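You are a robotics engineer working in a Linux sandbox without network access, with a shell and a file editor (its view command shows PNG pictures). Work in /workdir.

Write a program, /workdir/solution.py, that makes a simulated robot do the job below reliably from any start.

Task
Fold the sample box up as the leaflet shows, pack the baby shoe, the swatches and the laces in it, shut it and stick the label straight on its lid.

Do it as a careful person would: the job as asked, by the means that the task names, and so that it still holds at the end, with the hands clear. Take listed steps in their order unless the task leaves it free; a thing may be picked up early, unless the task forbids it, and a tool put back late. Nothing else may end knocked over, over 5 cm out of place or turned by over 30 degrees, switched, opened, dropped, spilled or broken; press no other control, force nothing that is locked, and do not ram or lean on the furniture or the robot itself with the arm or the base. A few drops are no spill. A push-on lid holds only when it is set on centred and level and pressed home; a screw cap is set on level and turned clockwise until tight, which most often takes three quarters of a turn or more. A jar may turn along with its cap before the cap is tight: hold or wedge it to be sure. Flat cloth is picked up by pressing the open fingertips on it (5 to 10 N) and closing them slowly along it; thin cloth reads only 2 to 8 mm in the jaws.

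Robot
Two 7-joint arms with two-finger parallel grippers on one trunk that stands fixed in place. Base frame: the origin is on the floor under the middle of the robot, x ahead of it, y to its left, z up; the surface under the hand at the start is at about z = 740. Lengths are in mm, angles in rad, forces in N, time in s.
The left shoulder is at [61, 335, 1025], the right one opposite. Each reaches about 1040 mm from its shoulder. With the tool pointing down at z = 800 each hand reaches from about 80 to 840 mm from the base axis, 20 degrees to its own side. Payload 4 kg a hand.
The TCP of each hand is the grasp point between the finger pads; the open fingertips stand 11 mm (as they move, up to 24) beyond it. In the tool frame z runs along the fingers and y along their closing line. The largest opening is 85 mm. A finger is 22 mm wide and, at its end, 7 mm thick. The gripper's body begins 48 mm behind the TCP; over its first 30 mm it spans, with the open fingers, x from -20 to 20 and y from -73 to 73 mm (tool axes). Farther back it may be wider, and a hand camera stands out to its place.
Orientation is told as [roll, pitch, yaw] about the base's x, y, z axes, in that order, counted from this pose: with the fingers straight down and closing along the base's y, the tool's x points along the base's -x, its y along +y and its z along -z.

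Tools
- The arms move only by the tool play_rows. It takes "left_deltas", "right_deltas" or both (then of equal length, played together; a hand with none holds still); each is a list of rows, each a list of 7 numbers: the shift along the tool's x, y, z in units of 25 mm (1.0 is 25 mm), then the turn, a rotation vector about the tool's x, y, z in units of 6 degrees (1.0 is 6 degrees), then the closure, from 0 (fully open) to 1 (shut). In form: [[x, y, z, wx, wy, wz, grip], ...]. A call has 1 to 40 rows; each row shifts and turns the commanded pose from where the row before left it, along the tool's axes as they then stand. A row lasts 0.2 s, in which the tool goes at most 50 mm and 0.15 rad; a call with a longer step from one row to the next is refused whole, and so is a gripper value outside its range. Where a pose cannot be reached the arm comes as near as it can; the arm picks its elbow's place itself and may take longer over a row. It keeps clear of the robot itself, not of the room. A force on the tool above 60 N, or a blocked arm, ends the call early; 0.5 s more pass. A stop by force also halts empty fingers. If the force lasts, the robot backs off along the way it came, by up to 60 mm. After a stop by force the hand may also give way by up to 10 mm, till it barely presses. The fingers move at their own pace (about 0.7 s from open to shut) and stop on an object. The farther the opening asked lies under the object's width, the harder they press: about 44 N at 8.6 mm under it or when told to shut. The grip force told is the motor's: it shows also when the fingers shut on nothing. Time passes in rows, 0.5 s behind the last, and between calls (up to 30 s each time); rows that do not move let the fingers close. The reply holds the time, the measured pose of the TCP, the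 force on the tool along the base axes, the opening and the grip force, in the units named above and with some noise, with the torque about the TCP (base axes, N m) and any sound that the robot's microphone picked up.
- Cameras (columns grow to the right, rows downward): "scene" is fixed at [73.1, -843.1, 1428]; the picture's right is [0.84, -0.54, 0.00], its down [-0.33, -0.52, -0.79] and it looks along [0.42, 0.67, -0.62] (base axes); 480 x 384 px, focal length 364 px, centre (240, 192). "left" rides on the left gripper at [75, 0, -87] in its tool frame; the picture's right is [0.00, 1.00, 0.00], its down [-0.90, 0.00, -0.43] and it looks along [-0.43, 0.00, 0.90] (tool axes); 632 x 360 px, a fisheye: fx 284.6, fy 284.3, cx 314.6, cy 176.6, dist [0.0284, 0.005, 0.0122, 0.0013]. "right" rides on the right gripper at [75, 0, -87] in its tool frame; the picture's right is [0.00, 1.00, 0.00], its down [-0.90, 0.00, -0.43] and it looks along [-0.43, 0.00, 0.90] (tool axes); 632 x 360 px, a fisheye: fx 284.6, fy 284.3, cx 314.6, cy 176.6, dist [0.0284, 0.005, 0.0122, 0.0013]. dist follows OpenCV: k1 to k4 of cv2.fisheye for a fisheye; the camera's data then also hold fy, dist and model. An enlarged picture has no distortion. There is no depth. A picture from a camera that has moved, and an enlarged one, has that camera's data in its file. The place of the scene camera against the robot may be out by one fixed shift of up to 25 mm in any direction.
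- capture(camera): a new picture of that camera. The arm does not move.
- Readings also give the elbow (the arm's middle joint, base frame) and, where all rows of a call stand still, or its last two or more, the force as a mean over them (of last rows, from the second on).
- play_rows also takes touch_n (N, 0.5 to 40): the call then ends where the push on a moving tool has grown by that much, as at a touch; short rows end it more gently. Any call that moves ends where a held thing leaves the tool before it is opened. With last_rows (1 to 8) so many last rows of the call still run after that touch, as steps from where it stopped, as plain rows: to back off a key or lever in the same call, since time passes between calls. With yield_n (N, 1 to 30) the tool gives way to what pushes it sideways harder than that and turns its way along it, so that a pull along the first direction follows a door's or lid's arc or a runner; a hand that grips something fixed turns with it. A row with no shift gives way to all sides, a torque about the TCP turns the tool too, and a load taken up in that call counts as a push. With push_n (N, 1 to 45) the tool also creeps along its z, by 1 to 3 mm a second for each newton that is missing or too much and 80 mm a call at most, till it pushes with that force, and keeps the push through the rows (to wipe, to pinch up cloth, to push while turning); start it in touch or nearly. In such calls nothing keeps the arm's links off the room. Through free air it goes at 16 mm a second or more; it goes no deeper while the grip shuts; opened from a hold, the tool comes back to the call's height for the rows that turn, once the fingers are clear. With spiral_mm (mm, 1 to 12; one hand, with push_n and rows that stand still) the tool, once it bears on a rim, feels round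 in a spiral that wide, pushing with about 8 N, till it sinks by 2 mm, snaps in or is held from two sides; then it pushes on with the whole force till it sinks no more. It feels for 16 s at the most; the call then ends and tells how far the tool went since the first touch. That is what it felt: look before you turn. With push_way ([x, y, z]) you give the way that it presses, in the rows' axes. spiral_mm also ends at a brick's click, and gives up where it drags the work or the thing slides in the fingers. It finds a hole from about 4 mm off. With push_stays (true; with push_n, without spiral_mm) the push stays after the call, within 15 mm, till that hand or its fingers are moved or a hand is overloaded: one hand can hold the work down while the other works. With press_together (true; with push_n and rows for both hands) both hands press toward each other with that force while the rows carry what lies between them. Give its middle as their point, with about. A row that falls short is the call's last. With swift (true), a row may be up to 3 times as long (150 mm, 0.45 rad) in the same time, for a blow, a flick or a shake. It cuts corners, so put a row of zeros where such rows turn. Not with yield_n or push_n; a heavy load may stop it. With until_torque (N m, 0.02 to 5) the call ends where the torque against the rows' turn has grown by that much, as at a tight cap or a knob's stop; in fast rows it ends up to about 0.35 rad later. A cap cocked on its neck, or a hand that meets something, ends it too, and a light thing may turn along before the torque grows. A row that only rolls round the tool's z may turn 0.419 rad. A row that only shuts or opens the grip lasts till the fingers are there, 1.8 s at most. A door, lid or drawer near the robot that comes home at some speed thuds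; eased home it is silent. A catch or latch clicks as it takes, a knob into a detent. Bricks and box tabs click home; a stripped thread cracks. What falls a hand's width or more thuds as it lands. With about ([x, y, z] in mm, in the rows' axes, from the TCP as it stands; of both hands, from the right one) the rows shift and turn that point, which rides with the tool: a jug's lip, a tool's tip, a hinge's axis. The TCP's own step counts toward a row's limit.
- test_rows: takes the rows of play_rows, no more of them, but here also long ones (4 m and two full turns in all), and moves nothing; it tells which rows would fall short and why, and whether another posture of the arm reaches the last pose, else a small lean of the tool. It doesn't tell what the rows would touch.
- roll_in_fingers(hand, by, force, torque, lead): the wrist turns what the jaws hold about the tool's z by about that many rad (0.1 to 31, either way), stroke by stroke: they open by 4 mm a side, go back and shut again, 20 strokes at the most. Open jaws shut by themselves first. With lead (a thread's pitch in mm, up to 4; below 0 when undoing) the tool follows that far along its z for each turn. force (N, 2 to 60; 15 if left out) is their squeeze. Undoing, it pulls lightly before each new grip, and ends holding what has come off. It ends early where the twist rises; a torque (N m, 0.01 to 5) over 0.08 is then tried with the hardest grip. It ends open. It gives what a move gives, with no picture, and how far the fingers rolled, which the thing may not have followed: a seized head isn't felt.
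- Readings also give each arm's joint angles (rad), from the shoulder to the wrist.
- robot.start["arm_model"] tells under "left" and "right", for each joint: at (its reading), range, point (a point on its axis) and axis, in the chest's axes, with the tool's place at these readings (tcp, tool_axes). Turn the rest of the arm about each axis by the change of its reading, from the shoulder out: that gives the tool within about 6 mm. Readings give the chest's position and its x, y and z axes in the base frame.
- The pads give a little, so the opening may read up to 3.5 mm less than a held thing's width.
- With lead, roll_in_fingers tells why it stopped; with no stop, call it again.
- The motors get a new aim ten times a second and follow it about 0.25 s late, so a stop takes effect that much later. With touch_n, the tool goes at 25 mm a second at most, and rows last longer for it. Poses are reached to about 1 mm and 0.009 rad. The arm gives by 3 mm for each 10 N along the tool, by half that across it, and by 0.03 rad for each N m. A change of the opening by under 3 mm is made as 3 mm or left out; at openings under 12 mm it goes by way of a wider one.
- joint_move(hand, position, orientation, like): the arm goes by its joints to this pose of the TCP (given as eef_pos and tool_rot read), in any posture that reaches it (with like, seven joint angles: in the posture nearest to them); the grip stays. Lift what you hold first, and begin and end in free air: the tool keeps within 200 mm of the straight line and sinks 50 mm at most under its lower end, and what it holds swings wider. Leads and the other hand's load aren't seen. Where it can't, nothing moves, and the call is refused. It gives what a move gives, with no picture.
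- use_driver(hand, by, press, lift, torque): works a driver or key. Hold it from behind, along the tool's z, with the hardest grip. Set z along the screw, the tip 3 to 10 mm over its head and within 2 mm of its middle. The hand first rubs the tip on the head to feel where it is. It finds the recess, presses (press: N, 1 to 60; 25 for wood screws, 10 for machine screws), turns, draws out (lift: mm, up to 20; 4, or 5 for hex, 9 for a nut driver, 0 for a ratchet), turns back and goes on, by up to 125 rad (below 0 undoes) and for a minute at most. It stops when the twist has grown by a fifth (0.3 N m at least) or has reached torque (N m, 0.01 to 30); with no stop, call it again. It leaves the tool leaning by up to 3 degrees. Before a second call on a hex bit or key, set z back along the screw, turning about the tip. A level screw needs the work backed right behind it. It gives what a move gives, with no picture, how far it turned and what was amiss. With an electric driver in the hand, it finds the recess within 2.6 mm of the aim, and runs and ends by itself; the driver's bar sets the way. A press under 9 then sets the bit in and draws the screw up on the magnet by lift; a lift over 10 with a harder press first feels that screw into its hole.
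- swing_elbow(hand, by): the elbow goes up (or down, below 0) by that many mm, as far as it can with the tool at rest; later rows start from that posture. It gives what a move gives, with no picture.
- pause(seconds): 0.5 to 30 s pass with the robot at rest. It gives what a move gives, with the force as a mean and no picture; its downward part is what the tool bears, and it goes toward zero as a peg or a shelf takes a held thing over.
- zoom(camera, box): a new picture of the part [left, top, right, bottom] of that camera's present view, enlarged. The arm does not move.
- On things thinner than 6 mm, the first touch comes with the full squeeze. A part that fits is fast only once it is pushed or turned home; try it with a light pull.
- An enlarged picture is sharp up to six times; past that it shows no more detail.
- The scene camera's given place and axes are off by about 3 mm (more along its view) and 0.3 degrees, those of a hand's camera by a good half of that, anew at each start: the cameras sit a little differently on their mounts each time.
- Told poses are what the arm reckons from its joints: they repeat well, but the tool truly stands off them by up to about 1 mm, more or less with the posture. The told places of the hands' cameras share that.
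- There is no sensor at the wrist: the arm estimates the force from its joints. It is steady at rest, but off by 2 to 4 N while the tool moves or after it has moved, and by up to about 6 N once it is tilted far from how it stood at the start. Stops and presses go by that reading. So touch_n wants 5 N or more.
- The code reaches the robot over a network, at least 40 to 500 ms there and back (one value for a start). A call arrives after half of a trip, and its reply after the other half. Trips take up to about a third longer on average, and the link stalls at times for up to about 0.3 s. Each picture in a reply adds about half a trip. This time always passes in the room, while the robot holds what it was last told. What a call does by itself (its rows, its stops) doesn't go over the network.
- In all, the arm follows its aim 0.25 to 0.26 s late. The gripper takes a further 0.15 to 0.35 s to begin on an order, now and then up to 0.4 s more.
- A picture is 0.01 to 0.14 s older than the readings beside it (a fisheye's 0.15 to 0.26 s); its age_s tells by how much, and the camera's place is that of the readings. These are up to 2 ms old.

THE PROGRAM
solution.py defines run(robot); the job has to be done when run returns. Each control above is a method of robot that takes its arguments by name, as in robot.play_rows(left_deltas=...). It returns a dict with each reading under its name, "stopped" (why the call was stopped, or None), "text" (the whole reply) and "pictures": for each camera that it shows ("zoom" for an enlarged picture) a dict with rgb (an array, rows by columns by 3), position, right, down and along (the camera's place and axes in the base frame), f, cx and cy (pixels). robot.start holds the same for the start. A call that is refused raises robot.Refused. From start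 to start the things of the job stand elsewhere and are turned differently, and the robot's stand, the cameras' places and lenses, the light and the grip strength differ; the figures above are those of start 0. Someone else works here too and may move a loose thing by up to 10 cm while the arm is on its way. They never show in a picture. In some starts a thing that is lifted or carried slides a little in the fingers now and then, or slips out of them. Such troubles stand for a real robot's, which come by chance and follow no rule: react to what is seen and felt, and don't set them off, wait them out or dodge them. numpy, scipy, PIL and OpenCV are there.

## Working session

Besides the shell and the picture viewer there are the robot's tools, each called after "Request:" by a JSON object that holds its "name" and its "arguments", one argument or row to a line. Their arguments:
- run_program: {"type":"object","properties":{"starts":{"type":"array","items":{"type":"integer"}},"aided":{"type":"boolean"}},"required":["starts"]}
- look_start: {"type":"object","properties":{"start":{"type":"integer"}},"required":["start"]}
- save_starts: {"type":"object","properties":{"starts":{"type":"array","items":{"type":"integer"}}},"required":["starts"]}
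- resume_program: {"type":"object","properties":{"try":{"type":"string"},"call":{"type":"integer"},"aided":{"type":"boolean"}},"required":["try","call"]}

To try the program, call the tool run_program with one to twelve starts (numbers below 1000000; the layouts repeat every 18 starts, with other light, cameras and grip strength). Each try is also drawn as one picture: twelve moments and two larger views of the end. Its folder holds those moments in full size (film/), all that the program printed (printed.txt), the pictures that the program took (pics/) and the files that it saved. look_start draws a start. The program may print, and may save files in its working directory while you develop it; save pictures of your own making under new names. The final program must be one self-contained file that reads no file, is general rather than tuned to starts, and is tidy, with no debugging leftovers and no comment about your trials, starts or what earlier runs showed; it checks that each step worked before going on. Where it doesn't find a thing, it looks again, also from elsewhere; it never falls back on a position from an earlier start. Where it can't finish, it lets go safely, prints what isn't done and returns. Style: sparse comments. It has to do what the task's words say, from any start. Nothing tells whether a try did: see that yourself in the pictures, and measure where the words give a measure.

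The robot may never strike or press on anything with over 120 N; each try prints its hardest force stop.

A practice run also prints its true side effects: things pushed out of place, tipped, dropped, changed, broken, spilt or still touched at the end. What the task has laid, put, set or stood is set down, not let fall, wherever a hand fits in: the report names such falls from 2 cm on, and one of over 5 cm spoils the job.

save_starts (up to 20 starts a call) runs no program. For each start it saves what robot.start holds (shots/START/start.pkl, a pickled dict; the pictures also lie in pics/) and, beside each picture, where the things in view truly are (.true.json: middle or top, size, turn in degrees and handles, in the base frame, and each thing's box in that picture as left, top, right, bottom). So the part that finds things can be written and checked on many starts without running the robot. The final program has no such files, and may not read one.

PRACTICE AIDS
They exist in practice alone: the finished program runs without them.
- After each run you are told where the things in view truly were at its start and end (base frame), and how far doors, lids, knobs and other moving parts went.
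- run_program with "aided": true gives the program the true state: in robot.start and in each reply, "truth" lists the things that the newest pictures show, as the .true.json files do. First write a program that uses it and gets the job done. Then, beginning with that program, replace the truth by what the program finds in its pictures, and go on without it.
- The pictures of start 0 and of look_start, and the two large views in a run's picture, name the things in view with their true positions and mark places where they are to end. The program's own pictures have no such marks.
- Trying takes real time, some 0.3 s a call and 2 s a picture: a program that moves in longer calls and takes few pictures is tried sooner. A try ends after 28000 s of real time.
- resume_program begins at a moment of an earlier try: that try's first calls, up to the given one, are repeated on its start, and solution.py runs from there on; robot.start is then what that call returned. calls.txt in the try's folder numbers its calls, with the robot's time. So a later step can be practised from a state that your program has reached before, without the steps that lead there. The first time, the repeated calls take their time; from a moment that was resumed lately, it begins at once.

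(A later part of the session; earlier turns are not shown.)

View /workdir/tmp/scenes0.png

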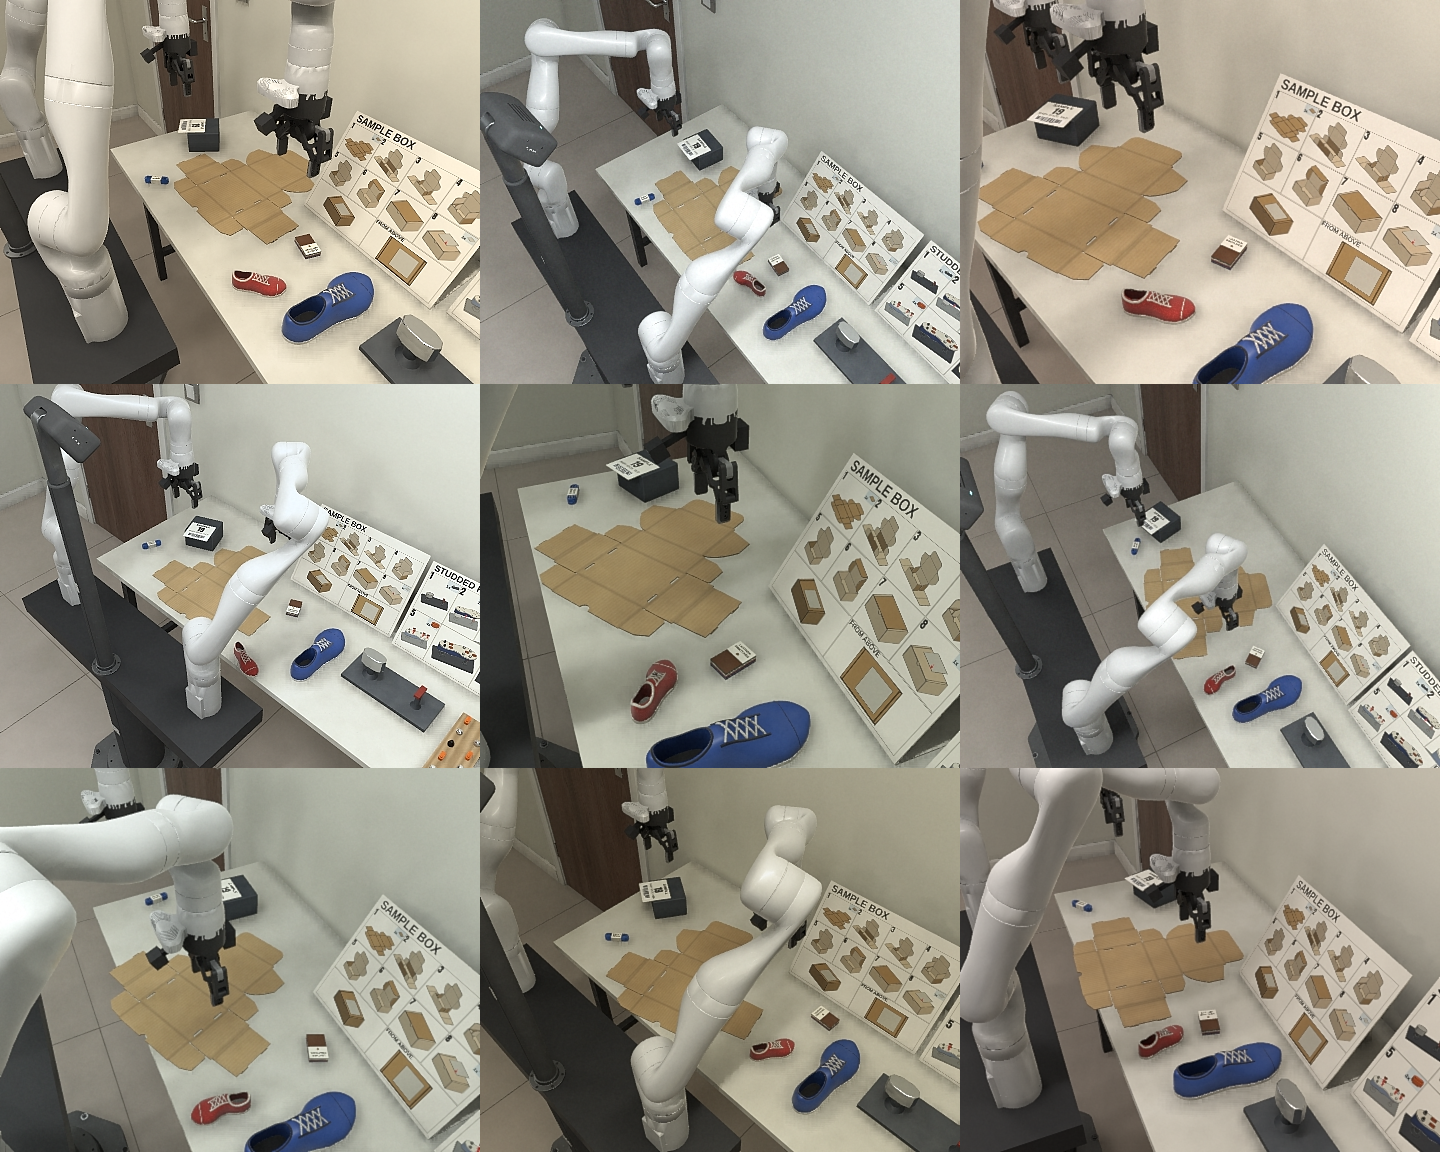

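View /workdir/tmp/scenes1.png

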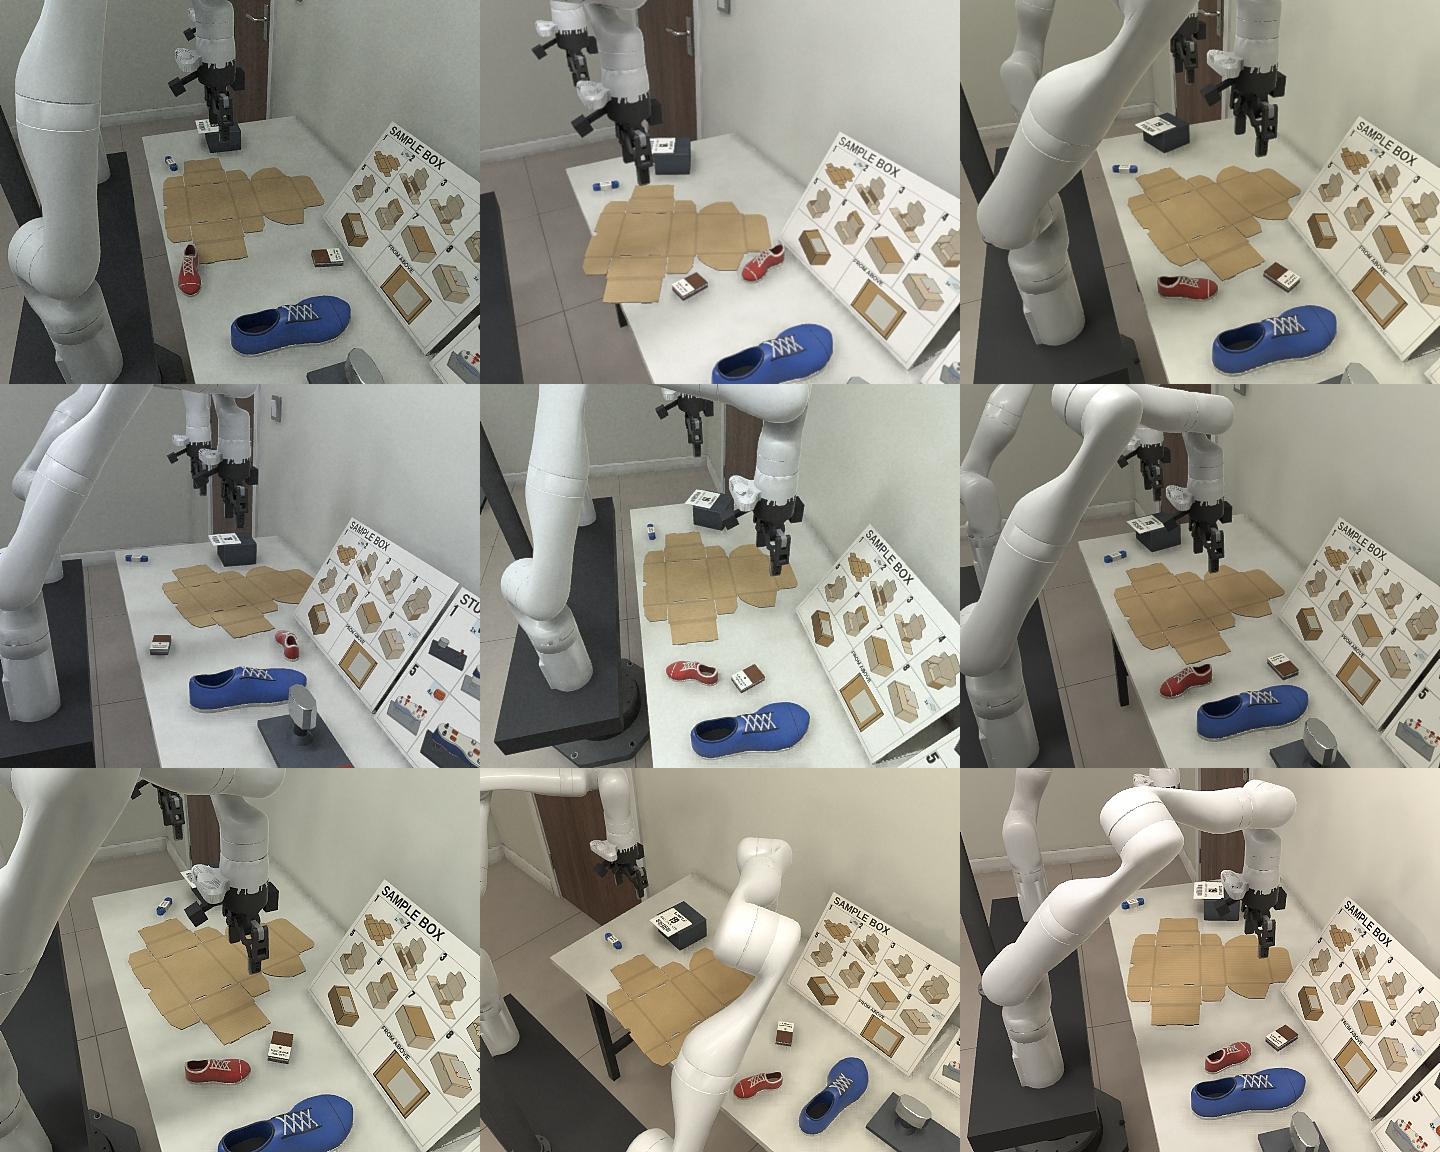

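```bash
cd /workdir; cat > solution.py <<'EOF'
import numpy as np, json
from PIL import Image
def run(robot):
    print(robot.start.keys())
    for t in robot.start['truth']['things'] if isinstance(robot.start['truth'],dict) else robot.start['truth']:
        print(t)
    print([m for m in dir(robot) if not m.startswith('_')])
    for i,b in enumerate([[255,65,480,335],[290,85,380,165],[350,105,440,185],[400,125,480,205],[270,150,370,240],[340,170,440,260],[400,190,480,270],[340,220,460,320]]):
        r=robot.zoom(camera='scene',box=b)
        print(r['pictures']['zoom']['rgb'].shape)
    print(r['text'])
EOF
```

```text
(no output)
```

Request:
{"name": "run_program", "arguments": {
  "starts": [2],
  "aided": true
}}

```text
start 2: the program ran to its end; ended at 1 s after 8 calls; force stops 0; side effects: none; picture: runs/002_start2/film.png
truly, at the start (base frame, mm): sample box middle [400.0, 37.0, 741.0], turned -74.0 degrees; baby shoe middle [383.0, -278.0, 762.0], turned -141.0 degrees; sample box inside top [404.0, 38.0, 743.0], turned -74.0 degrees; swatches middle [564.0, -266.0, 748.0], turned -74.0 degrees; laces middle [315.0, 320.0, 749.0], turned -136.0 degrees; label middle [536.0, 310.0, 815.0], turned -62.0 degrees; sample box left back ear middle [460.0, 178.0, 741.0], turned to 0.0 degrees (shut 90.0, open 0.0); sample box left lid wing middle [558.0, 194.0, 741.0], turned to 0.0 degrees (shut 90.0, open 0.0); label feeder middle [569.0, 327.0, 777.0], turned -62.0 degrees; sample box back wall middle [494.0, 64.0, 741.0], turned to -0.0 degrees (shut 90.0, open 0.0); sample box lid middle [587.0, 90.0, 741.0], turned to -0.0 degrees (shut 90.0, open 0.0); sample box left outer wall middle [365.0, 159.0, 741.0], turned to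 0.0 degrees (shut 90.0, open 0.0); sample box left wall top middle [355.0, 195.0, 741.0], turned to 0.0 degrees (shut 90.0, open 0.0); sample box left inner wall middle [344.0, 231.0, 741.0], turned to 0.0 degrees (shut 90.0, open 0.0); sample box tuck flap middle [676.0, 115.0, 741.0], turned to -0.0 degrees (shut 90.0, open 0.0); sample box right inner wall middle [455.0, -157.0, 741.0], turned to 0.0 degrees (shut 90.0, open 0.0)
truly, at the end (base frame, mm): sample box middle [400.0, 37.0, 741.0], turned -74.0 degrees; baby shoe middle [383.0, -278.0, 762.0], turned -141.0 degrees; sample box inside top [404.0, 38.0, 743.0], turned -74.0 degrees; swatches middle [564.0, -266.0, 748.0], turned -74.0 degrees; laces middle [315.0, 320.0, 749.0], turned -136.0 degrees; label middle [536.0, 310.0, 815.0], turned -62.0 degrees; sample box left back ear middle [460.0, 178.0, 741.0], turned to 0.0 degrees (shut 90.0, open 0.0); sample box left lid wing middle [558.0, 194.0, 741.0], turned to 0.0 degrees (shut 90.0, open 0.0); label feeder middle [569.0, 327.0, 777.0], turned -62.0 degrees; sample box back wall middle [494.0, 64.0, 741.0], turned to -0.0 degrees (shut 90.0, open 0.0); sample box lid middle [587.0, 90.0, 741.0], turned to -0.0 degrees (shut 90.0, open 0.0); sample box left outer wall middle [365.0, 159.0, 741.0], turned to 0.0 degrees (shut 90.0, open 0.0); sample box left wall top middle [355.0, 195.0, 741.0], turned to 0.0 degrees (shut 90.0, open 0.0); sample box left inner wall middle [344.0, 231.0, 741.0], turned to 0.0 degrees (shut 90.0, open 0.0); sample box tuck flap middle [676.0, 115.0, 741.0], turned to -0.0 degrees (shut 90.0, open 0.0); sample box right inner wall middle [455.0, -157.0, 741.0], turned to 0.0 degrees (shut 90.0, open 0.0)
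truly, parts that move: sample box left back ear turns from 90 (shut) to 0 (open) degrees: 0 at the start, 0 to 0 on the way, 0 at the end; sample box left lid wing turns from 90 (shut) to 0 (open) degrees: 0 at the start, 0 to 0 on the way, 0 at the end; sample box back wall turns from 90 (shut) to 0 (open) degrees: -0 at the start, -0 to -0 on the way, -0 at the end; sample box lid turns from 90 (shut) to 0 (open) degrees: -0 at the start, -0 to -0 on the way, -0 at the end; sample box left outer wall turns from 90 (shut) to 0 (open) degrees: 0 at the start, 0 to 0 on the way, 0 at the end; sample box left wall top turns from 90 (shut) to 0 (open) degrees: 0 at the start, 0 to 0 on the way, 0 at the end; sample box left inner wall turns from 90 (shut) to 0 (open) degrees: 0 at the start, 0 to 0 on the way, 0 at the end; sample box tuck flap turns from 90 (shut) to 0 (open) degrees: -0 at the start, -0 to -0 on the way, -0 at the end
66.0, 17.0], 'yaw': -74.0, 'tilt': 0, 'foot_top_z': [740.0, 757.0]}
{'name': 'laces', 'centre': [315.0, 320.0, 749.0], 'size': [76.0, 23.0, 18.0], 'yaw': -136.0, 'tilt': 0, 'foot_top_z': [740.0, 757.0]}
{'name': 'label', 'centre': [536.0, 310.0, 815.0], 'size': [100.0, 92.0, 0.0], 'yaw': -62.0, 'tilt': 0, 'foot_top_z': [814.0, 816.0]}
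{'name': 'sample box left back ear', 'centre': [460.0, 178.0, 741.0], 'handles': [[450.0, 199.0, 741.0]], 'moves': 'turns', 'axis': [0.96, 0.27, 0.0], 'pivot': [470.0, 150.0, 741.0], 'now': 0.0, 'shut_open': [90.0, 0.0]}
{'name': 'sample box left lid wing', 'centre': [558.0, 194.0, 741.0], 'handles': [[564.0, 222.0, 741.0]], 'moves': 'turns', 'axis': [0.96, 0.27, 0.0], 'pivot': [563.0, 168.0, 741.0], 'now': 0.0, 'shut_open': [90.0, 0.0]}
{'name': 'label feeder', 'centre': [569.0, 327.0, 777.0], 'size': [120.0, 118.0, 75.0], 'yaw': -62.0, 'tilt': 0, 'foot_top_z': [740.0, 815.0]}
{'name': 'sample box back wall', 'centre': [494.0, 64.0, 741.0], 'moves': 'turns', 'axis': [0.27, -0.96, 0.0], 'pivot': [461.0, 54.0, 741.0], 'now': -0.0, 'shut_open': [90.0, 0.0]}
{'name': 'sample box lid', 'centre': [587.0, 90.0, 741.0], 'moves': 'turns', 'axis': [0.27, -0.96, 0.0], 'pivot': [527.0, 73.0, 741.0], 'now': -0.0, 'shut_open': [90.0, 0.0]}
{'name': 'sample box left outer wall', 'centre': [365.0, 159.0, 741.0], 'moves': 'turns', 'axis': [0.96, 0.27, 0.0], 'pivot': [374.0, 127.0, 741.0], 'now': 0.0, 'shut_open': [90.0, 0.0]}
{'name': 'sample box left wall top', 'centre': [355.0, 195.0, 741.0], 'moves': 'turns', 'axis': [0.96, 0.27, 0.0], 'pivot': [355.0, 192.0, 741.0], 'now': 0.0, 'shut_open': [90.0, 0.0]}
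{'name': 'sample box left inner wall', 'centre': [344.0, 231.0, 741.0], 'handles': [[337.0, 256.0, 741.0]], 'moves': 'turns', 'axis': [0.96, 0.27, 0.0], 'pivot': [354.0, 198.0, 741.0], 'now': 0.0, 'shut_open': [90.0, 0.0]}
{'name': 'sample box tuck flap', 'centre': [676.0, 115.0, 741.0], 'handles': [[698.0, 122.0, 741.0]], 'moves': 'turns', 'axis': [0.27, -0.96, 0.0], 'pivot': [646.0, 107.0, 741.0], 'now': -0.0, 'shut_open': [90.0, 0.0]}
{'name': 'sample box right inner wall', 'centre': [455.0, -157.0, 741.0], 'handles': [[462.0, -182.0, 741.0]], 'moves': 'turns', 'axis': [-0.96, -0.27, 0.0], 'pivot': [446.0, -125.0, 741.0], 'now': 0.0, 'shut_open': [90.0, 0.0]}
['Refused', 'start']
(384, 480, 3)
(384, 480, 3)
(384, 480, 3)
(384, 480, 3)
(384, 480, 3)
(384, 480, 3)
(384, 480, 3)
(384, 480, 3)
3.84 times; it has an f, cx and cy of its own
```

```bash
cd /workdir; ls -R runs/002_start2; cat runs/002_start2/calls.txt; python3 -c "
from PIL import Image
import glob
fs=sorted(glob.glob('runs/002_start2/pics/*zoom.png'))
W=Image.new('RGB',(480*3,384*3))
for i,f in enumerate(fs): W.paste(Image.open(f),(480*(i%3),384*(i//3)))
W.save('tmp/a.png')"
```

```text
runs/002_start2:
calls.txt
film
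film.png
pics
printed.txt
solution.py

runs/002_start2/film:
00_0s.png
01_0s.png
02_0s.png
03_0s.png
04_0s.png
05_0s.png
06_1s.png
07_1s.png
08_1s.png
09_1s.png
10_1s.png
11_1s.png

runs/002_start2/pics:
000_left.json
000_left.png
000_right.json
000_right.png
000_scene.json
000_scene.png
001_zoom.json
001_zoom.png
002_zoom.json
002_zoom.png
003_zoom.json
003_zoom.png
004_zoom.json
004_zoom.png
005_zoom.json
005_zoom.png
006_zoom.json
006_zoom.png
007_zoom.json
007_zoom.png
008_zoom.json
008_zoom.png
1 0.1 s zoom
2 0.2 s zoom
3 0.3 s zoom
4 0.4 s zoom
5 0.5 s zoom
6 0.6 s zoom
7 0.7 s zoom
8 0.8 s zoom
```

View /workdir/tmp/a.png

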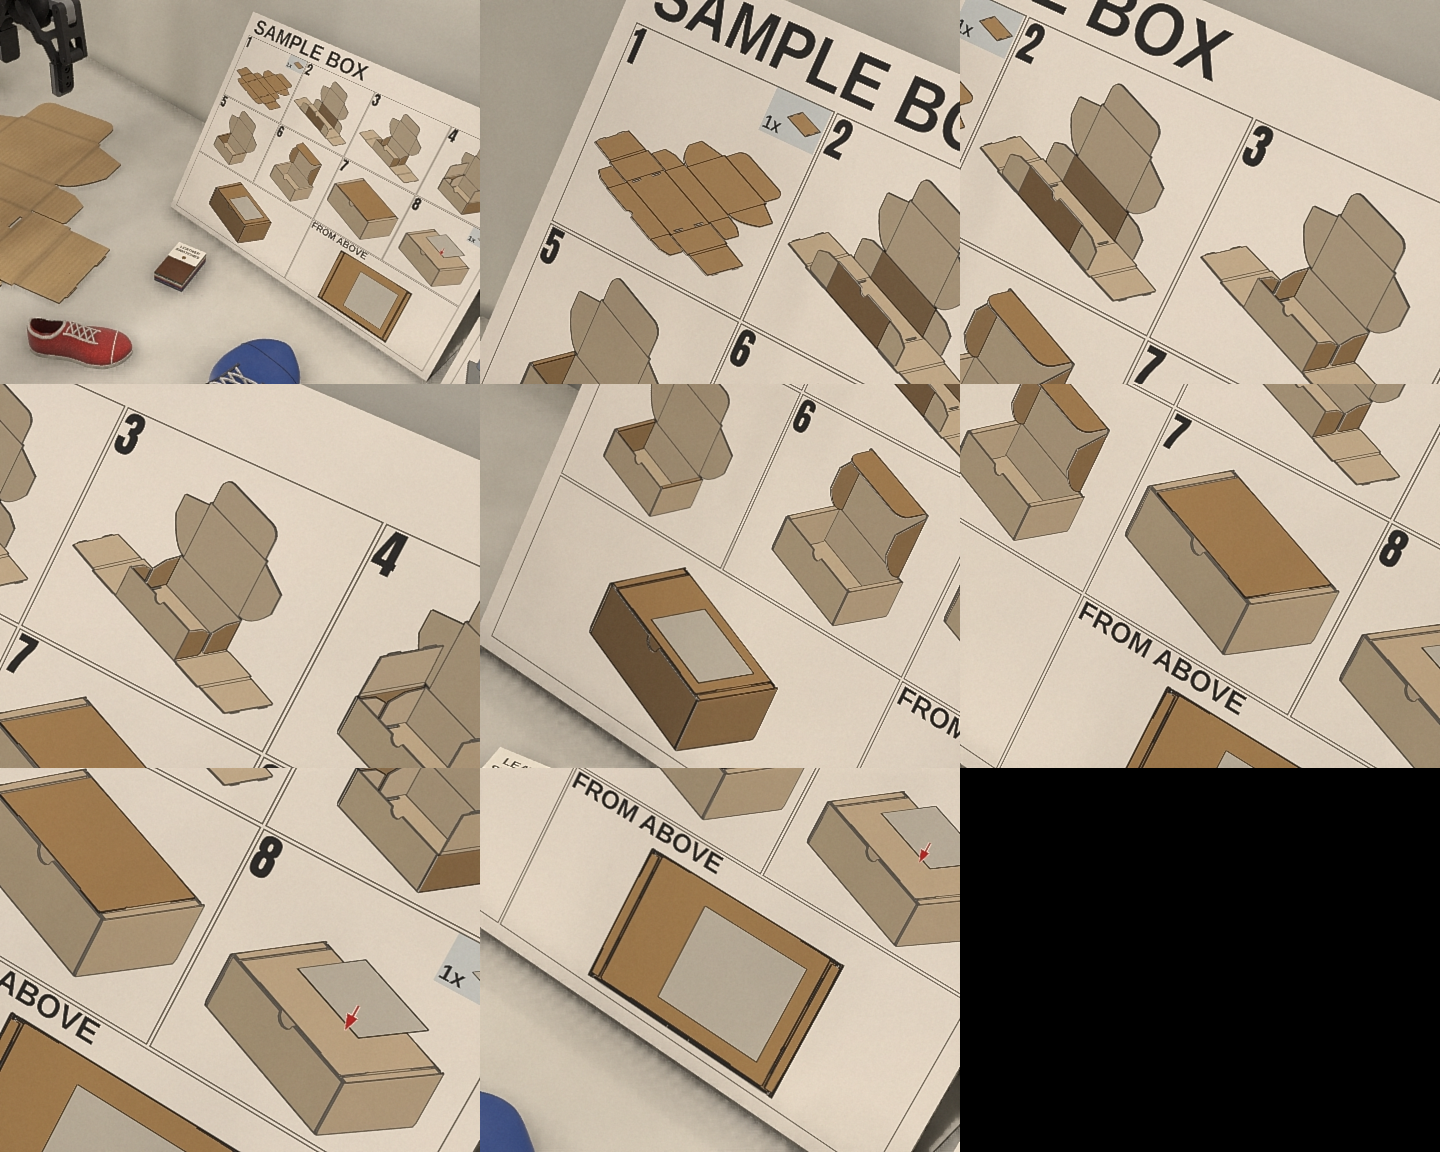

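View /workdir/runs/002_start2/film.png

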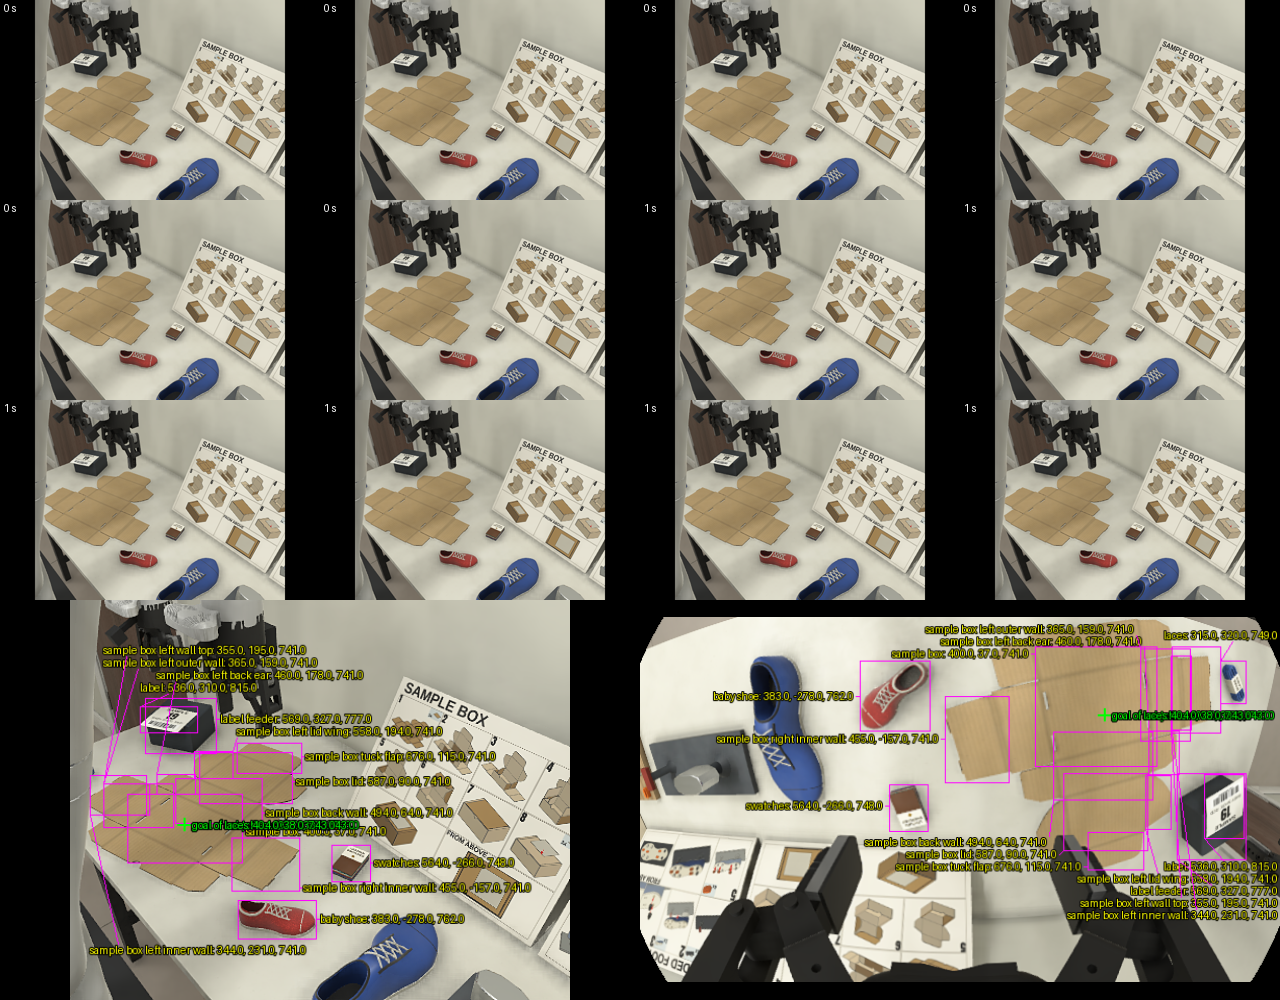

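```bash
cd /workdir; python3 -c "
import json,glob,numpy as np,collections
D=collections.defaultdict(lambda: collections.defaultdict(list))
for s in range(18):
    T={}
    for c in ['scene','right','left']:
        d=json.load(open(f'shots/{s}/pics/000_{c}.true.json'))
        for t in d['things']: T[t['name']]=t
    b=T['sample box']; c=np.array(b['centre'])
    # refine yaw
    a=np.radians(b['yaw']+90)
    R=np.array([[np.cos(a),-np.sin(a),0],[np.sin(a),np.cos(a),0],[0,0,1]])
    for n,t in T.items():
        if 'pivot' in t:
            D[n]['c'].append(R.T@(np.array(t['centre'])-c))
            D[n]['p'].append(R.T@(np.array(t['pivot'])-c))
            D[n]['a'].append(R.T@(np.array(t['axis'])))
            if 'handles' in t: D[n]['h'].append(R.T@(np.array(t['handles'][0])-c))
np.set_printoptions(precision=1,suppress=True)
for n in sorted(D):
    print(n,len(D[n]['c']),{k:np.mean(v,0) for k,v in D[n].items()})
"; python3 -c "
from PIL import Image
W=Image.new('RGB',(632*2,360*3))
for i,s in enumerate([1,3,9]):
  W.paste(Image.open(f'shots/{s}/pics/000_right.png'),(0,360*i))
  W.paste(Image.open(f'shots/{s}/pics/000_left.png'),(632,360*i))
W.save('tmp/a.png')"
```

```text
sample box back wall 4 {'c': array([98.1,  0.1,  0. ]), 'p': array([64.2, -0.1,  0. ]), 'a': array([ 0., -1.,  0.])}
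sample box front wall 4 {'c': array([-97.5,  -0.5,   0. ]), 'p': array([-64. ,  -0.5,   0. ]), 'a': array([-0.,  1.,  0.])}
sample box left back ear 12 {'c': array([ 96.9, 118.7,   0. ]), 'p': array([98.8, 89.7,  0. ]), 'a': array([ 1., -0.,  0.]), 'h': array([ 92.8, 142. ,   0. ])}
sample box left front ear 3 {'c': array([-97.3, 118.5,   0. ]), 'p': array([-98.9,  89.6,   0. ]), 'a': array([1., 0., 0.]), 'h': array([-92.9, 141.7,   0. ])}
sample box left inner wall 15 {'c': array([ -0.2, 201.5,   0. ]), 'p': array([ -0.2, 168.1,   0. ]), 'a': array([1., 0., 0.]), 'h': array([ -0.3, 227.4,   0. ])}
sample box left lid wing 5 {'c': array([195.9, 106.6,   0. ]), 'p': array([193.2,  81.2,   0. ]), 'a': array([ 1., -0.,  0.]), 'h': array([209.2, 132.3,   0. ])}
sample box left outer wall 13 {'c': array([ -0.1, 127.3,   0. ]), 'p': array([ 0. , 93.3,  0. ]), 'a': array([ 1., -0.,  0.])}
sample box left wall top 15 {'c': array([ -0.2, 164.8,   0. ]), 'p': array([ -0. , 161.3,   0. ]), 'a': array([1., 0., 0.])}
sample box lid 2 {'c': array([194.6,  -0.6,   0. ]), 'p': array([132.3,  -0.7,   0. ]), 'a': array([-0., -1.,  0.])}
sample box right back ear 16 {'c': array([  96.5, -118.8,    0. ]), 'p': array([ 98.7, -90. ,   0. ]), 'a': array([-1.,  0.,  0.]), 'h': array([  92.6, -142.1,    0. ])}
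sample box right front ear 11 {'c': array([ -96.8, -118.9,    0. ]), 'p': array([-98.8, -90. ,   0. ]), 'a': array([-1., -0.,  0.]), 'h': array([ -92.6, -141.9,    0. ])}
sample box right inner wall 18 {'c': array([  -0. , -201.6,    0. ]), 'p': array([   0. , -168.2,    0. ]), 'a': array([-1.,  0.,  0.]), 'h': array([  -0.1, -227.5,    0. ])}
sample box right lid wing 8 {'c': array([ 194.8, -107.8,    0. ]), 'p': array([192.6, -82.2,   0. ]), 'a': array([-1.,  0.,  0.]), 'h': array([ 208.2, -133.3,    0. ])}
sample box right outer wall 15 {'c': array([  -0.2, -127.5,    0. ]), 'p': array([ -0.1, -93.4,   0. ]), 'a': array([-1.,  0.,  0.])}
sample box right wall top 17 {'c': array([   0.1, -164.9,    0. ]), 'p': array([  -0.2, -161.3,    0. ]), 'a': array([-1.,  0.,  0.])}
sample box tuck flap 1 {'c': array([286.8,  -1.1,   0. ]), 'p': array([255.8,  -0.5,   0. ]), 'a': array([-0., -1.,  0.]), 'h': array([309.9,  -0.4,   0. ])}
```

View /workdir/tmp/a.png

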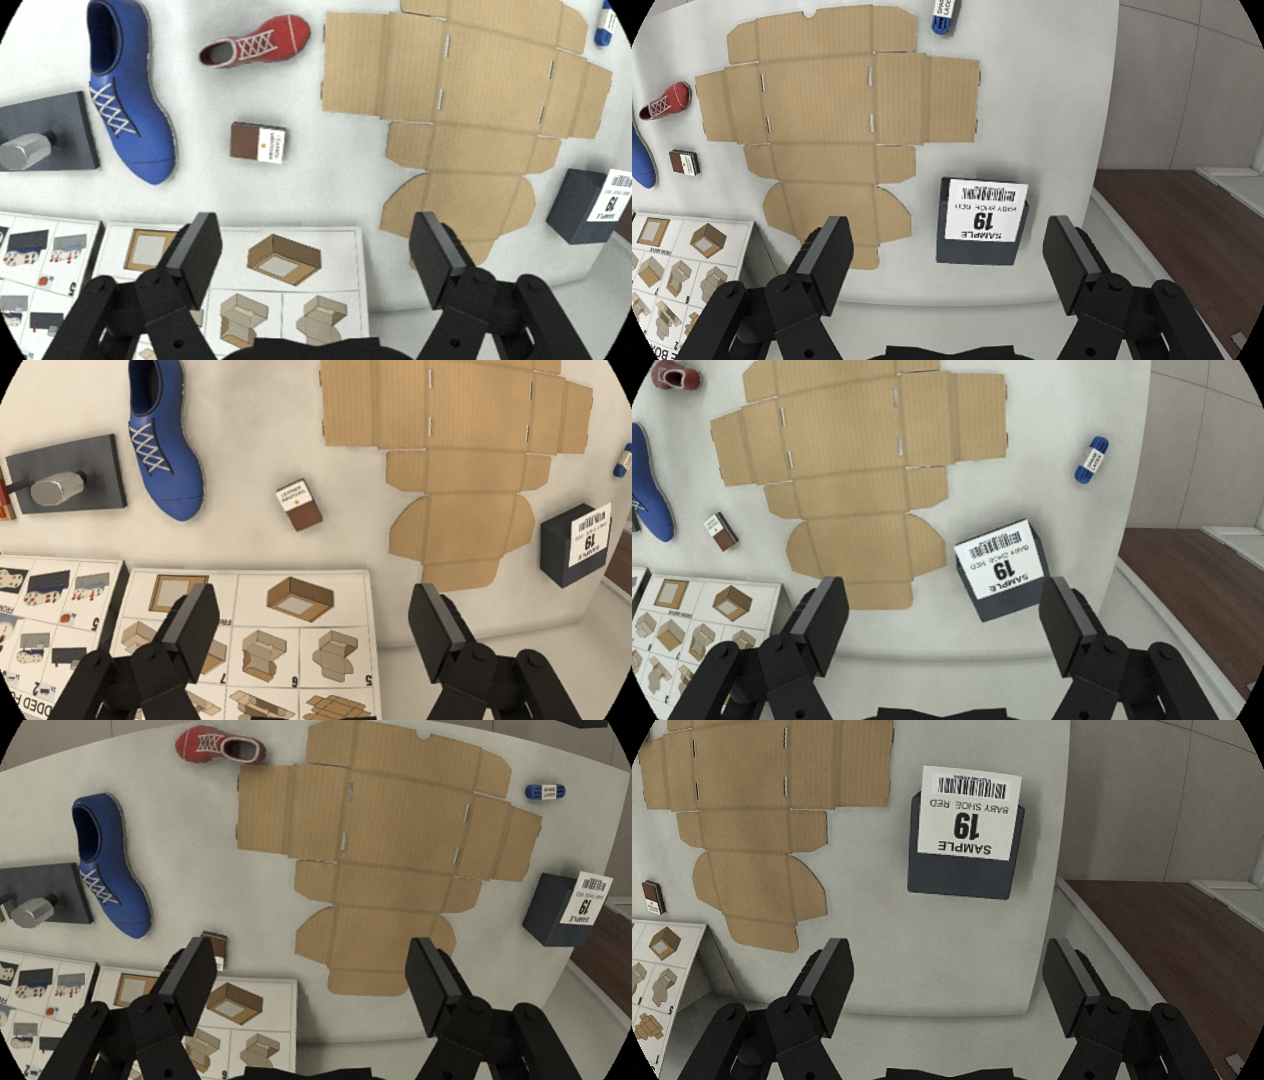

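```bash
cd /workdir; mkdir -p dev; cat > dev/base.py <<'EOF'
import math
import numpy as np
import cv2
from scipy.spatial.transform import Rotation as Rot

R0 = np.diag([-1.0, 1.0, -1.0])
TABLE = 740.0
HANDS = ('left', 'right')


def V(*a):
    return np.array(a, float)


def unit(v):
    v = np.asarray(v, float)
    return v / np.linalg.norm(v)


def rx(d):
    return Rot.from_euler('x', d, degrees=True).as_matrix()


def ry(d):
    return Rot.from_euler('y', d, degrees=True).as_matrix()


def rz(d):
    return Rot.from_euler('z', d, degrees=True).as_matrix()


def rotvec(R):
    return Rot.from_matrix(R).as_rotvec()


def project(pic, P):
    P = np.asarray(P, float) - np.asarray(pic['position'])
    x, y, z = P @ np.asarray(pic['right']), P @ np.asarray(pic['down']), P @ np.asarray(pic['along'])
    if pic.get('model') == 'fisheye':
        r = np.maximum(np.hypot(x, y), 1e-9)
        t = np.arctan2(r, z)
        k, t2 = pic['dist'], t * t
        s = t * (1 + t2 * (k[0] + t2 * (k[1] + t2 * (k[2] + t2 * k[3])))) / r
    else:
        s = 1 / np.maximum(z, 1e-6)
    return np.stack([pic['cx'] + pic['f'] * x * s, pic['cy'] + pic.get('fy', pic['f']) * y * s], -1)


def ray(pic, uv):
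    uv = np.asarray(uv, float)
    x = (uv[..., 0] - pic['cx']) / pic['f']
    y = (uv[..., 1] - pic['cy']) / pic.get('fy', pic['f'])
    z = np.ones_like(x)
    if pic.get('model') == 'fisheye':
        d = np.maximum(np.hypot(x, y), 1e-9)
        t, k = d.copy(), pic['dist']
        for _ in range(12):
            t2 = t * t
            t = d / (1 + t2 * (k[0] + t2 * (k[1] + t2 * (k[2] + t2 * k[3]))))
        x, y, z = x / d * np.sin(t), y / d * np.sin(t), np.cos(t)
    d = x[..., None] * np.asarray(pic['right']) + y[..., None] * np.asarray(pic['down']) + z[..., None] * np.asarray(pic['along'])
    return d / np.linalg.norm(d, axis=-1, keepdims=True)


def on_plane(pic, uv, z):
    d, c = ray(pic, uv), np.asarray(pic['position'])
    return c + d * ((z - c[2]) / d[..., 2])[..., None]


class Arms:
    def __init__(self, robot):
        self.robot = robot
        self.last = robot.start
        self.grip = {h: min(1.0, max(0.0, 1 - robot.start[h + '_gripper_width'] / 85.0)) for h in HANDS}

    def pose(self, h):
        return V(*self.last[h + '_eef_pos']), Rot.from_euler('xyz', self.last[h + '_tool_rot']).as_matrix() @ R0

    def force(self, h):
        return V(*self.last[h + '_wrist_force'])

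    def width(self, h):
        return self.last[h + '_gripper_width']

    def rows(self, h, way, speed, turn):
        p, R = self.pose(h)
        g = self.grip[h]
        out = []
        for w in way:
            q = p if w[0] is None else np.asarray(w[0], float)
            S = R if len(w) < 2 or w[1] is None else w[1]
            g = g if len(w) < 3 or w[2] is None else w[2]
            rv = rotvec(R.T @ S)
            n = max(1, math.ceil(np.linalg.norm(q - p) / speed - 1e-6), math.ceil(np.linalg.norm(rv) / turn - 1e-6))
            step = Rot.from_rotvec(rv / n).as_matrix()
            for _ in range(n):
                out.append([*map(float, R.T @ (q - p) / n / 25), *map(float, rv / n / math.radians(6)), float(g)])
                R = R @ step
            p = q
        return out

    def go(self, left=None, right=None, speed=40.0, turn=0.14, **kw):
        ways = {h: w for h, w in zip(HANDS, (left, right)) if w is not None}
        rows = {h: self.rows(h, w, speed, turn) for h, w in ways.items()}
        n = max(len(r) for r in rows.values())
        for h, r in rows.items():
            r += [[0.0] * 6 + [r[-1][6]]] * (n - len(r))
        for i in range(0, n, 40):
            self.last = self.robot.play_rows(**{h + '_deltas': r[i:i + 40] for h, r in rows.items()}, **kw)
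            for h, r in rows.items():
                self.grip[h] = r[min(n, i + 40) - 1][6]
            if self.last['stopped']:
                break
        return self.last['stopped']
EOF
cat > dev/mk.sh <<'EOF'
#!/bin/bash
cd /workdir; cat "$@" > solution.py; python3 -m py_compile solution.py
EOF
chmod +x dev/mk.sh
cat > dev/e1.py <<'EOF'


def run(robot):
    A = Arms(robot)
    T = {t['name']: t for t in robot.start['truth']}
    b = T['sample box']; c = V(*b['centre']); Rb = rz(b['yaw'] + 90)
    A.go(right=[(V(400, -400, 1000), R0)])
    print(A.last['text'], list(A.last['pictures']))
    def camat(p, R):
        return p - R @ V(75, 0, -87)
    R = Rb @ ry(25.5) @ R0
    for u, v in [(-70, 0), (-70, 130), (60, 150), (60, 0), (200, 80), (200, -30)]:
        A.go(left=[(camat(c + Rb @ V(u, v, 230), R), R)])
        print(A.last['stopped'], A.last['left_eef_pos'], camat(c + Rb @ V(u, v, 230), R))
        robot.zoom(camera='left', box=[216, 80, 416, 240])
        robot.capture(camera='left')
    # look at the right gripper from the left hand
    A.go(left=[(V(400, 150, 1000), R0)])
    A.go(left=[(V(440, 50, 950), rx(-80) @ R0)], right=[(V(450, -250, 900), R0)])
    print(A.last['text'])
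    robot.capture(camera='left')
    A.go(right=[(V(450, -250, 900), rz(90) @ R0)])
    robot.capture(camera='left')
    robot.zoom(camera='left', box=[166, 0, 466, 240])
    A.go(right=[(V(450, -250, 900), rz(90) @ R0, 1)])
    A.go(right=[(V(450, -250, 900), rz(90) @ R0, 1)])
    robot.zoom(camera='left', box=[166, 0, 466, 240])
    A.go(right=[(V(450, -250, 900), R0, 1)])
    robot.zoom(camera='left', box=[166, 0, 466, 240])
    print(A.last['text'])
EOF
dev/mk.sh dev/base.py dev/e1.py; head -c 600 runs/002_start2/printed.txt
```

```text
dict_keys(['stopped', 'text', 't', 'left_eef_pos', 'left_tool_rot', 'left_wrist_force', 'left_ft_torque', 'left_gripper_width', 'left_finger_force', 'left_joint angles', 'left_elbow', 'right_eef_pos', 'right_tool_rot', 'right_wrist_force', 'right_ft_torque', 'right_gripper_width', 'right_finger_force', 'right_joint angles', 'right_elbow', 'chest position', 'chest axes', 'truth', 'pictures', 'arm_model'])
{'name': 'sample box', 'centre': [400.0, 37.0, 741.0], 'size': [186.0, 128.0, 3.0], 'yaw': -74.0, 'tilt': 0, 'foot_top_z': [740.0, 743.0]}
{'name': 'baby shoe', 'centre': [383.0, -278.0, 762.0
```

Request:
{"name": "run_program", "arguments": {
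  "starts": [1],
  "aided": true
}}

```text
start 1: the program ran to its end; ended at 30 s after 30 calls; force stops 0; side effects: none; picture: runs/003_start1/film.png
truly, at the start (base frame, mm): sample box middle [467.0, 71.0, 741.0], turned -92.0 degrees; baby shoe middle [435.0, -240.0, 762.0], turned 10.0 degrees; sample box inside top [471.0, 71.0, 743.0], turned -92.0 degrees; swatches middle [554.0, -245.0, 748.0], turned -8.0 degrees; laces middle [346.0, 261.0, 749.0], turned 169.0 degrees; label middle [607.0, 314.0, 815.0], turned -95.0 degrees; sample box right inner wall middle [459.0, -131.0, 741.0], turned to 0.0 degrees (shut 90.0, open 0.0); sample box right wall top middle [461.0, -94.0, 741.0], turned to 0.0 degrees (shut 90.0, open 0.0); sample box right outer wall middle [462.0, -57.0, 741.0], turned to 0.0 degrees (shut 90.0, open 0.0); sample box right back ear middle [559.0, -51.0, 741.0], turned to 0.0 degrees (shut 90.0, open 0.0); sample box left inner wall middle [474.0, 272.0, 741.0], turned to 0.0 degrees (shut 90.0, open 0.0); sample box left wall top middle [473.0, 235.0, 741.0], turned to 0.0 degrees (shut 90.0, open 0.0); sample box left outer wall middle [472.0, 198.0, 741.0], turned to 0.0 degrees (shut 90.0, open 0.0); sample box right lid wing middle [658.0, -44.0, 741.0], turned to 0.0 degrees (shut 90.0, open 0.0); sample box right front ear middle [366.0, -44.0, 741.0], turned to -0.0 degrees (shut 90.0, open 0.0); label feeder middle [644.0, 311.0, 777.0], turned -95.0 degrees
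truly, at the end (base frame, mm): sample box middle [467.0, 71.0, 741.0], turned -92.0 degrees; baby shoe middle [435.0, -240.0, 762.0], turned 10.0 degrees; sample box inside top [471.0, 71.0, 743.0], turned -92.0 degrees; swatches middle [554.0, -245.0, 748.0], turned -8.0 degrees; laces middle [346.0, 261.0, 749.0], turned 169.0 degrees; label middle [607.0, 314.0, 815.0], turned -95.0 degrees; sample box right inner wall middle [459.0, -131.0, 741.0], turned to 0.0 degrees (shut 90.0, open 0.0); football boot middle [483.0, -408.0, 775.0], turned 90.0 degrees; sample box front wall middle [369.0, 74.0, 741.0], turned to 0.0 degrees (shut 90.0, open 0.0); sample box right wall top middle [461.0, -94.0, 741.0], turned to 0.0 degrees (shut 90.0, open 0.0); sample box right outer wall middle [462.0, -57.0, 741.0], turned to 0.0 degrees (shut 90.0, open 0.0); sample box right front ear middle [366.0, -44.0, 741.0], turned to -0.0 degrees (shut 90.0, open 0.0); sample box back wall middle [565.0, 67.0, 741.0], turned to -0.0 degrees (shut 90.0, open 0.0); sample box left outer wall middle [472.0, 198.0, 741.0], turned to 0.0 degrees (shut 90.0, open 0.0); sample box right back ear middle [559.0, -51.0, 741.0], turned to 0.0 degrees (shut 90.0, open 0.0); sample box left front ear middle [375.0, 193.0, 741.0], turned to -0.0 degrees (shut 90.0, open 0.0)
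truly, parts that move: sample box right inner wall turns from 90 (shut) to 0 (open) degrees: 0 at the start, 0 to 0 on the way, 0 at the end; sample box right wall top turns from 90 (shut) to 0 (open) degrees: 0 at the start, 0 to 0 on the way, 0 at the end; sample box right outer wall turns from 90 (shut) to 0 (open) degrees: 0 at the start, 0 to 0 on the way, 0 at the end; sample box right back ear turns from 90 (shut) to 0 (open) degrees: 0 at the start, 0 to 0 on the way, 0 at the end; sample box left inner wall turns from 90 (shut) to 0 (open) degrees: 0 at the start, 0 to 0 on the way, 0 at the end; sample box left wall top turns from 90 (shut) to 0 (open) degrees: 0 at the start, 0 to 0 on the way, 0 at the end; sample box left outer wall turns from 90 (shut) to 0 (open) degrees: 0 at the start, 0 to 0 on the way, 0 at the end; sample box right lid wing turns from 90 (shut) to 0 (open) degrees: 0 at the start, 0 to 0 on the way, 0 at the end
5.9]
right_eef_pos: [399.3, -400.2, 1000.0]
right_tool_rot: [0.002, -0.002, 0.001]
right_wrist_force: [-0.6, 1.0, 1.3]
right_ft_torque: [-0.15, -0.04, 0.06]
right_gripper_width: 85.3
right_finger_force: 0.1
right_joint angles: [-1.031, 0.283, -1.025, 1.834, 0.258, 1.169, 3.065]
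right_elbow: [110.1, -430.0, 1430.0]
right joints allow a turn about the tool's z of: [6.283, -1.047]
chest position: [0.0, -0.0, 1024.7]
chest axes: [[1.0, 0.0, 0.0], [0.0, 1.0, 0.0], [0.0, 0.0, 1.0]] []
None [426.8, 72.2, 860.6] [427.26365197  72.38762385 860.186748  ]
None [432.6, 201.4, 859.1] [431.80058654 202.30843136 860.186748  ]
None [561.4, 218.5, 860.5] [562.41938399 217.75931333 860.186748  ]
None [559.1, 68.8, 861.1] [557.18445948  67.85068928 860.186748  ]
None [610.2, 96.3, 860.2] [699.891135  142.9160259 860.186748 ]
None [610.8, 95.7, 859.8] [696.05219036  32.98303493 860.186748  ]
t: 20.9
left_eef_pos: [440.2, 49.7, 950.1]
left_tool_rot: [-1.395, 0.005, 0.005]
left_wrist_force: [0.7, -0.5, -1.5]
left_ft_torque: [0.04, -0.08, 0.1]
left_gripper_width: 85.3
left_finger_force: 0.1
left_joint angles: [-0.834, 1.548, -1.426, 2.063, 0.187, 0.333, 3.051]
left_elbow: [334.2, 648.9, 1041.0]
right_eef_pos: [450.2, -250.3, 899.4]
right_tool_rot: [0.0, -0.002, 0.0]
right_wrist_force: [0.6, -1.1, 0.1]
right_ft_torque: [0.24, 0.1, -0.1]
right_gripper_width: 85.3
right_finger_force: 0.0
right_joint angles: [-0.417, 0.557, -0.894, 1.871, 0.524, 0.965, 2.429]
right_elbow: [256.1, -424.9, 1385.0]
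left joints allow a turn about the tool's z of: [1.047, -6.283]
right joints allow a turn about the tool's z of: [6.283, -1.222]
chest position: [0.0, -0.0, 1024.7]
chest axes: [[1.0, 0.0, 0.0], [0.0, 1.0, 0.0], [0.0, 0.0, 1.0]]
t: 29.8
left_eef_pos: [440.1, 49.7, 949.8]
left_tool_rot: [-1.393, 0.005, 0.005]
left_wrist_force: [0.9, -0.6, -1.5]
left_ft_torque: [0.02, -0.03, 0.1]
left_gripper_width: 85.3
left_finger_force: 0.1
left_joint angles: [-0.834, 1.546, -1.426, 2.065, 0.187, 0.333, 3.051]
left_elbow: [335.1, 648.9, 1042.2]
right_eef_pos: [450.1, -250.4, 898.8]
right_tool_rot: [0.003, 0.0, 0.0]
right_wrist_force: [-1.3, -1.8, 0.2]
right_ft_torque: [0.35, -0.17, -0.03]
right_gripper_width: 0.0
right_finger_force: 24.5
right_joint angles: [-0.597, 1.147, -1.703, 1.866, 1.126, 1.564, 1.845]
right_elbow: [368.0, -555.2, 1204.1]
right joints allow a turn about the tool's z of: [6.283, -1.396]
chest position: [0.0, -0.0, 1024.7]
chest axes: [[1.0, 0.0, 0.0], [0.0, 1.0, 0.0], [0.0, 0.0, 1.0]]
```

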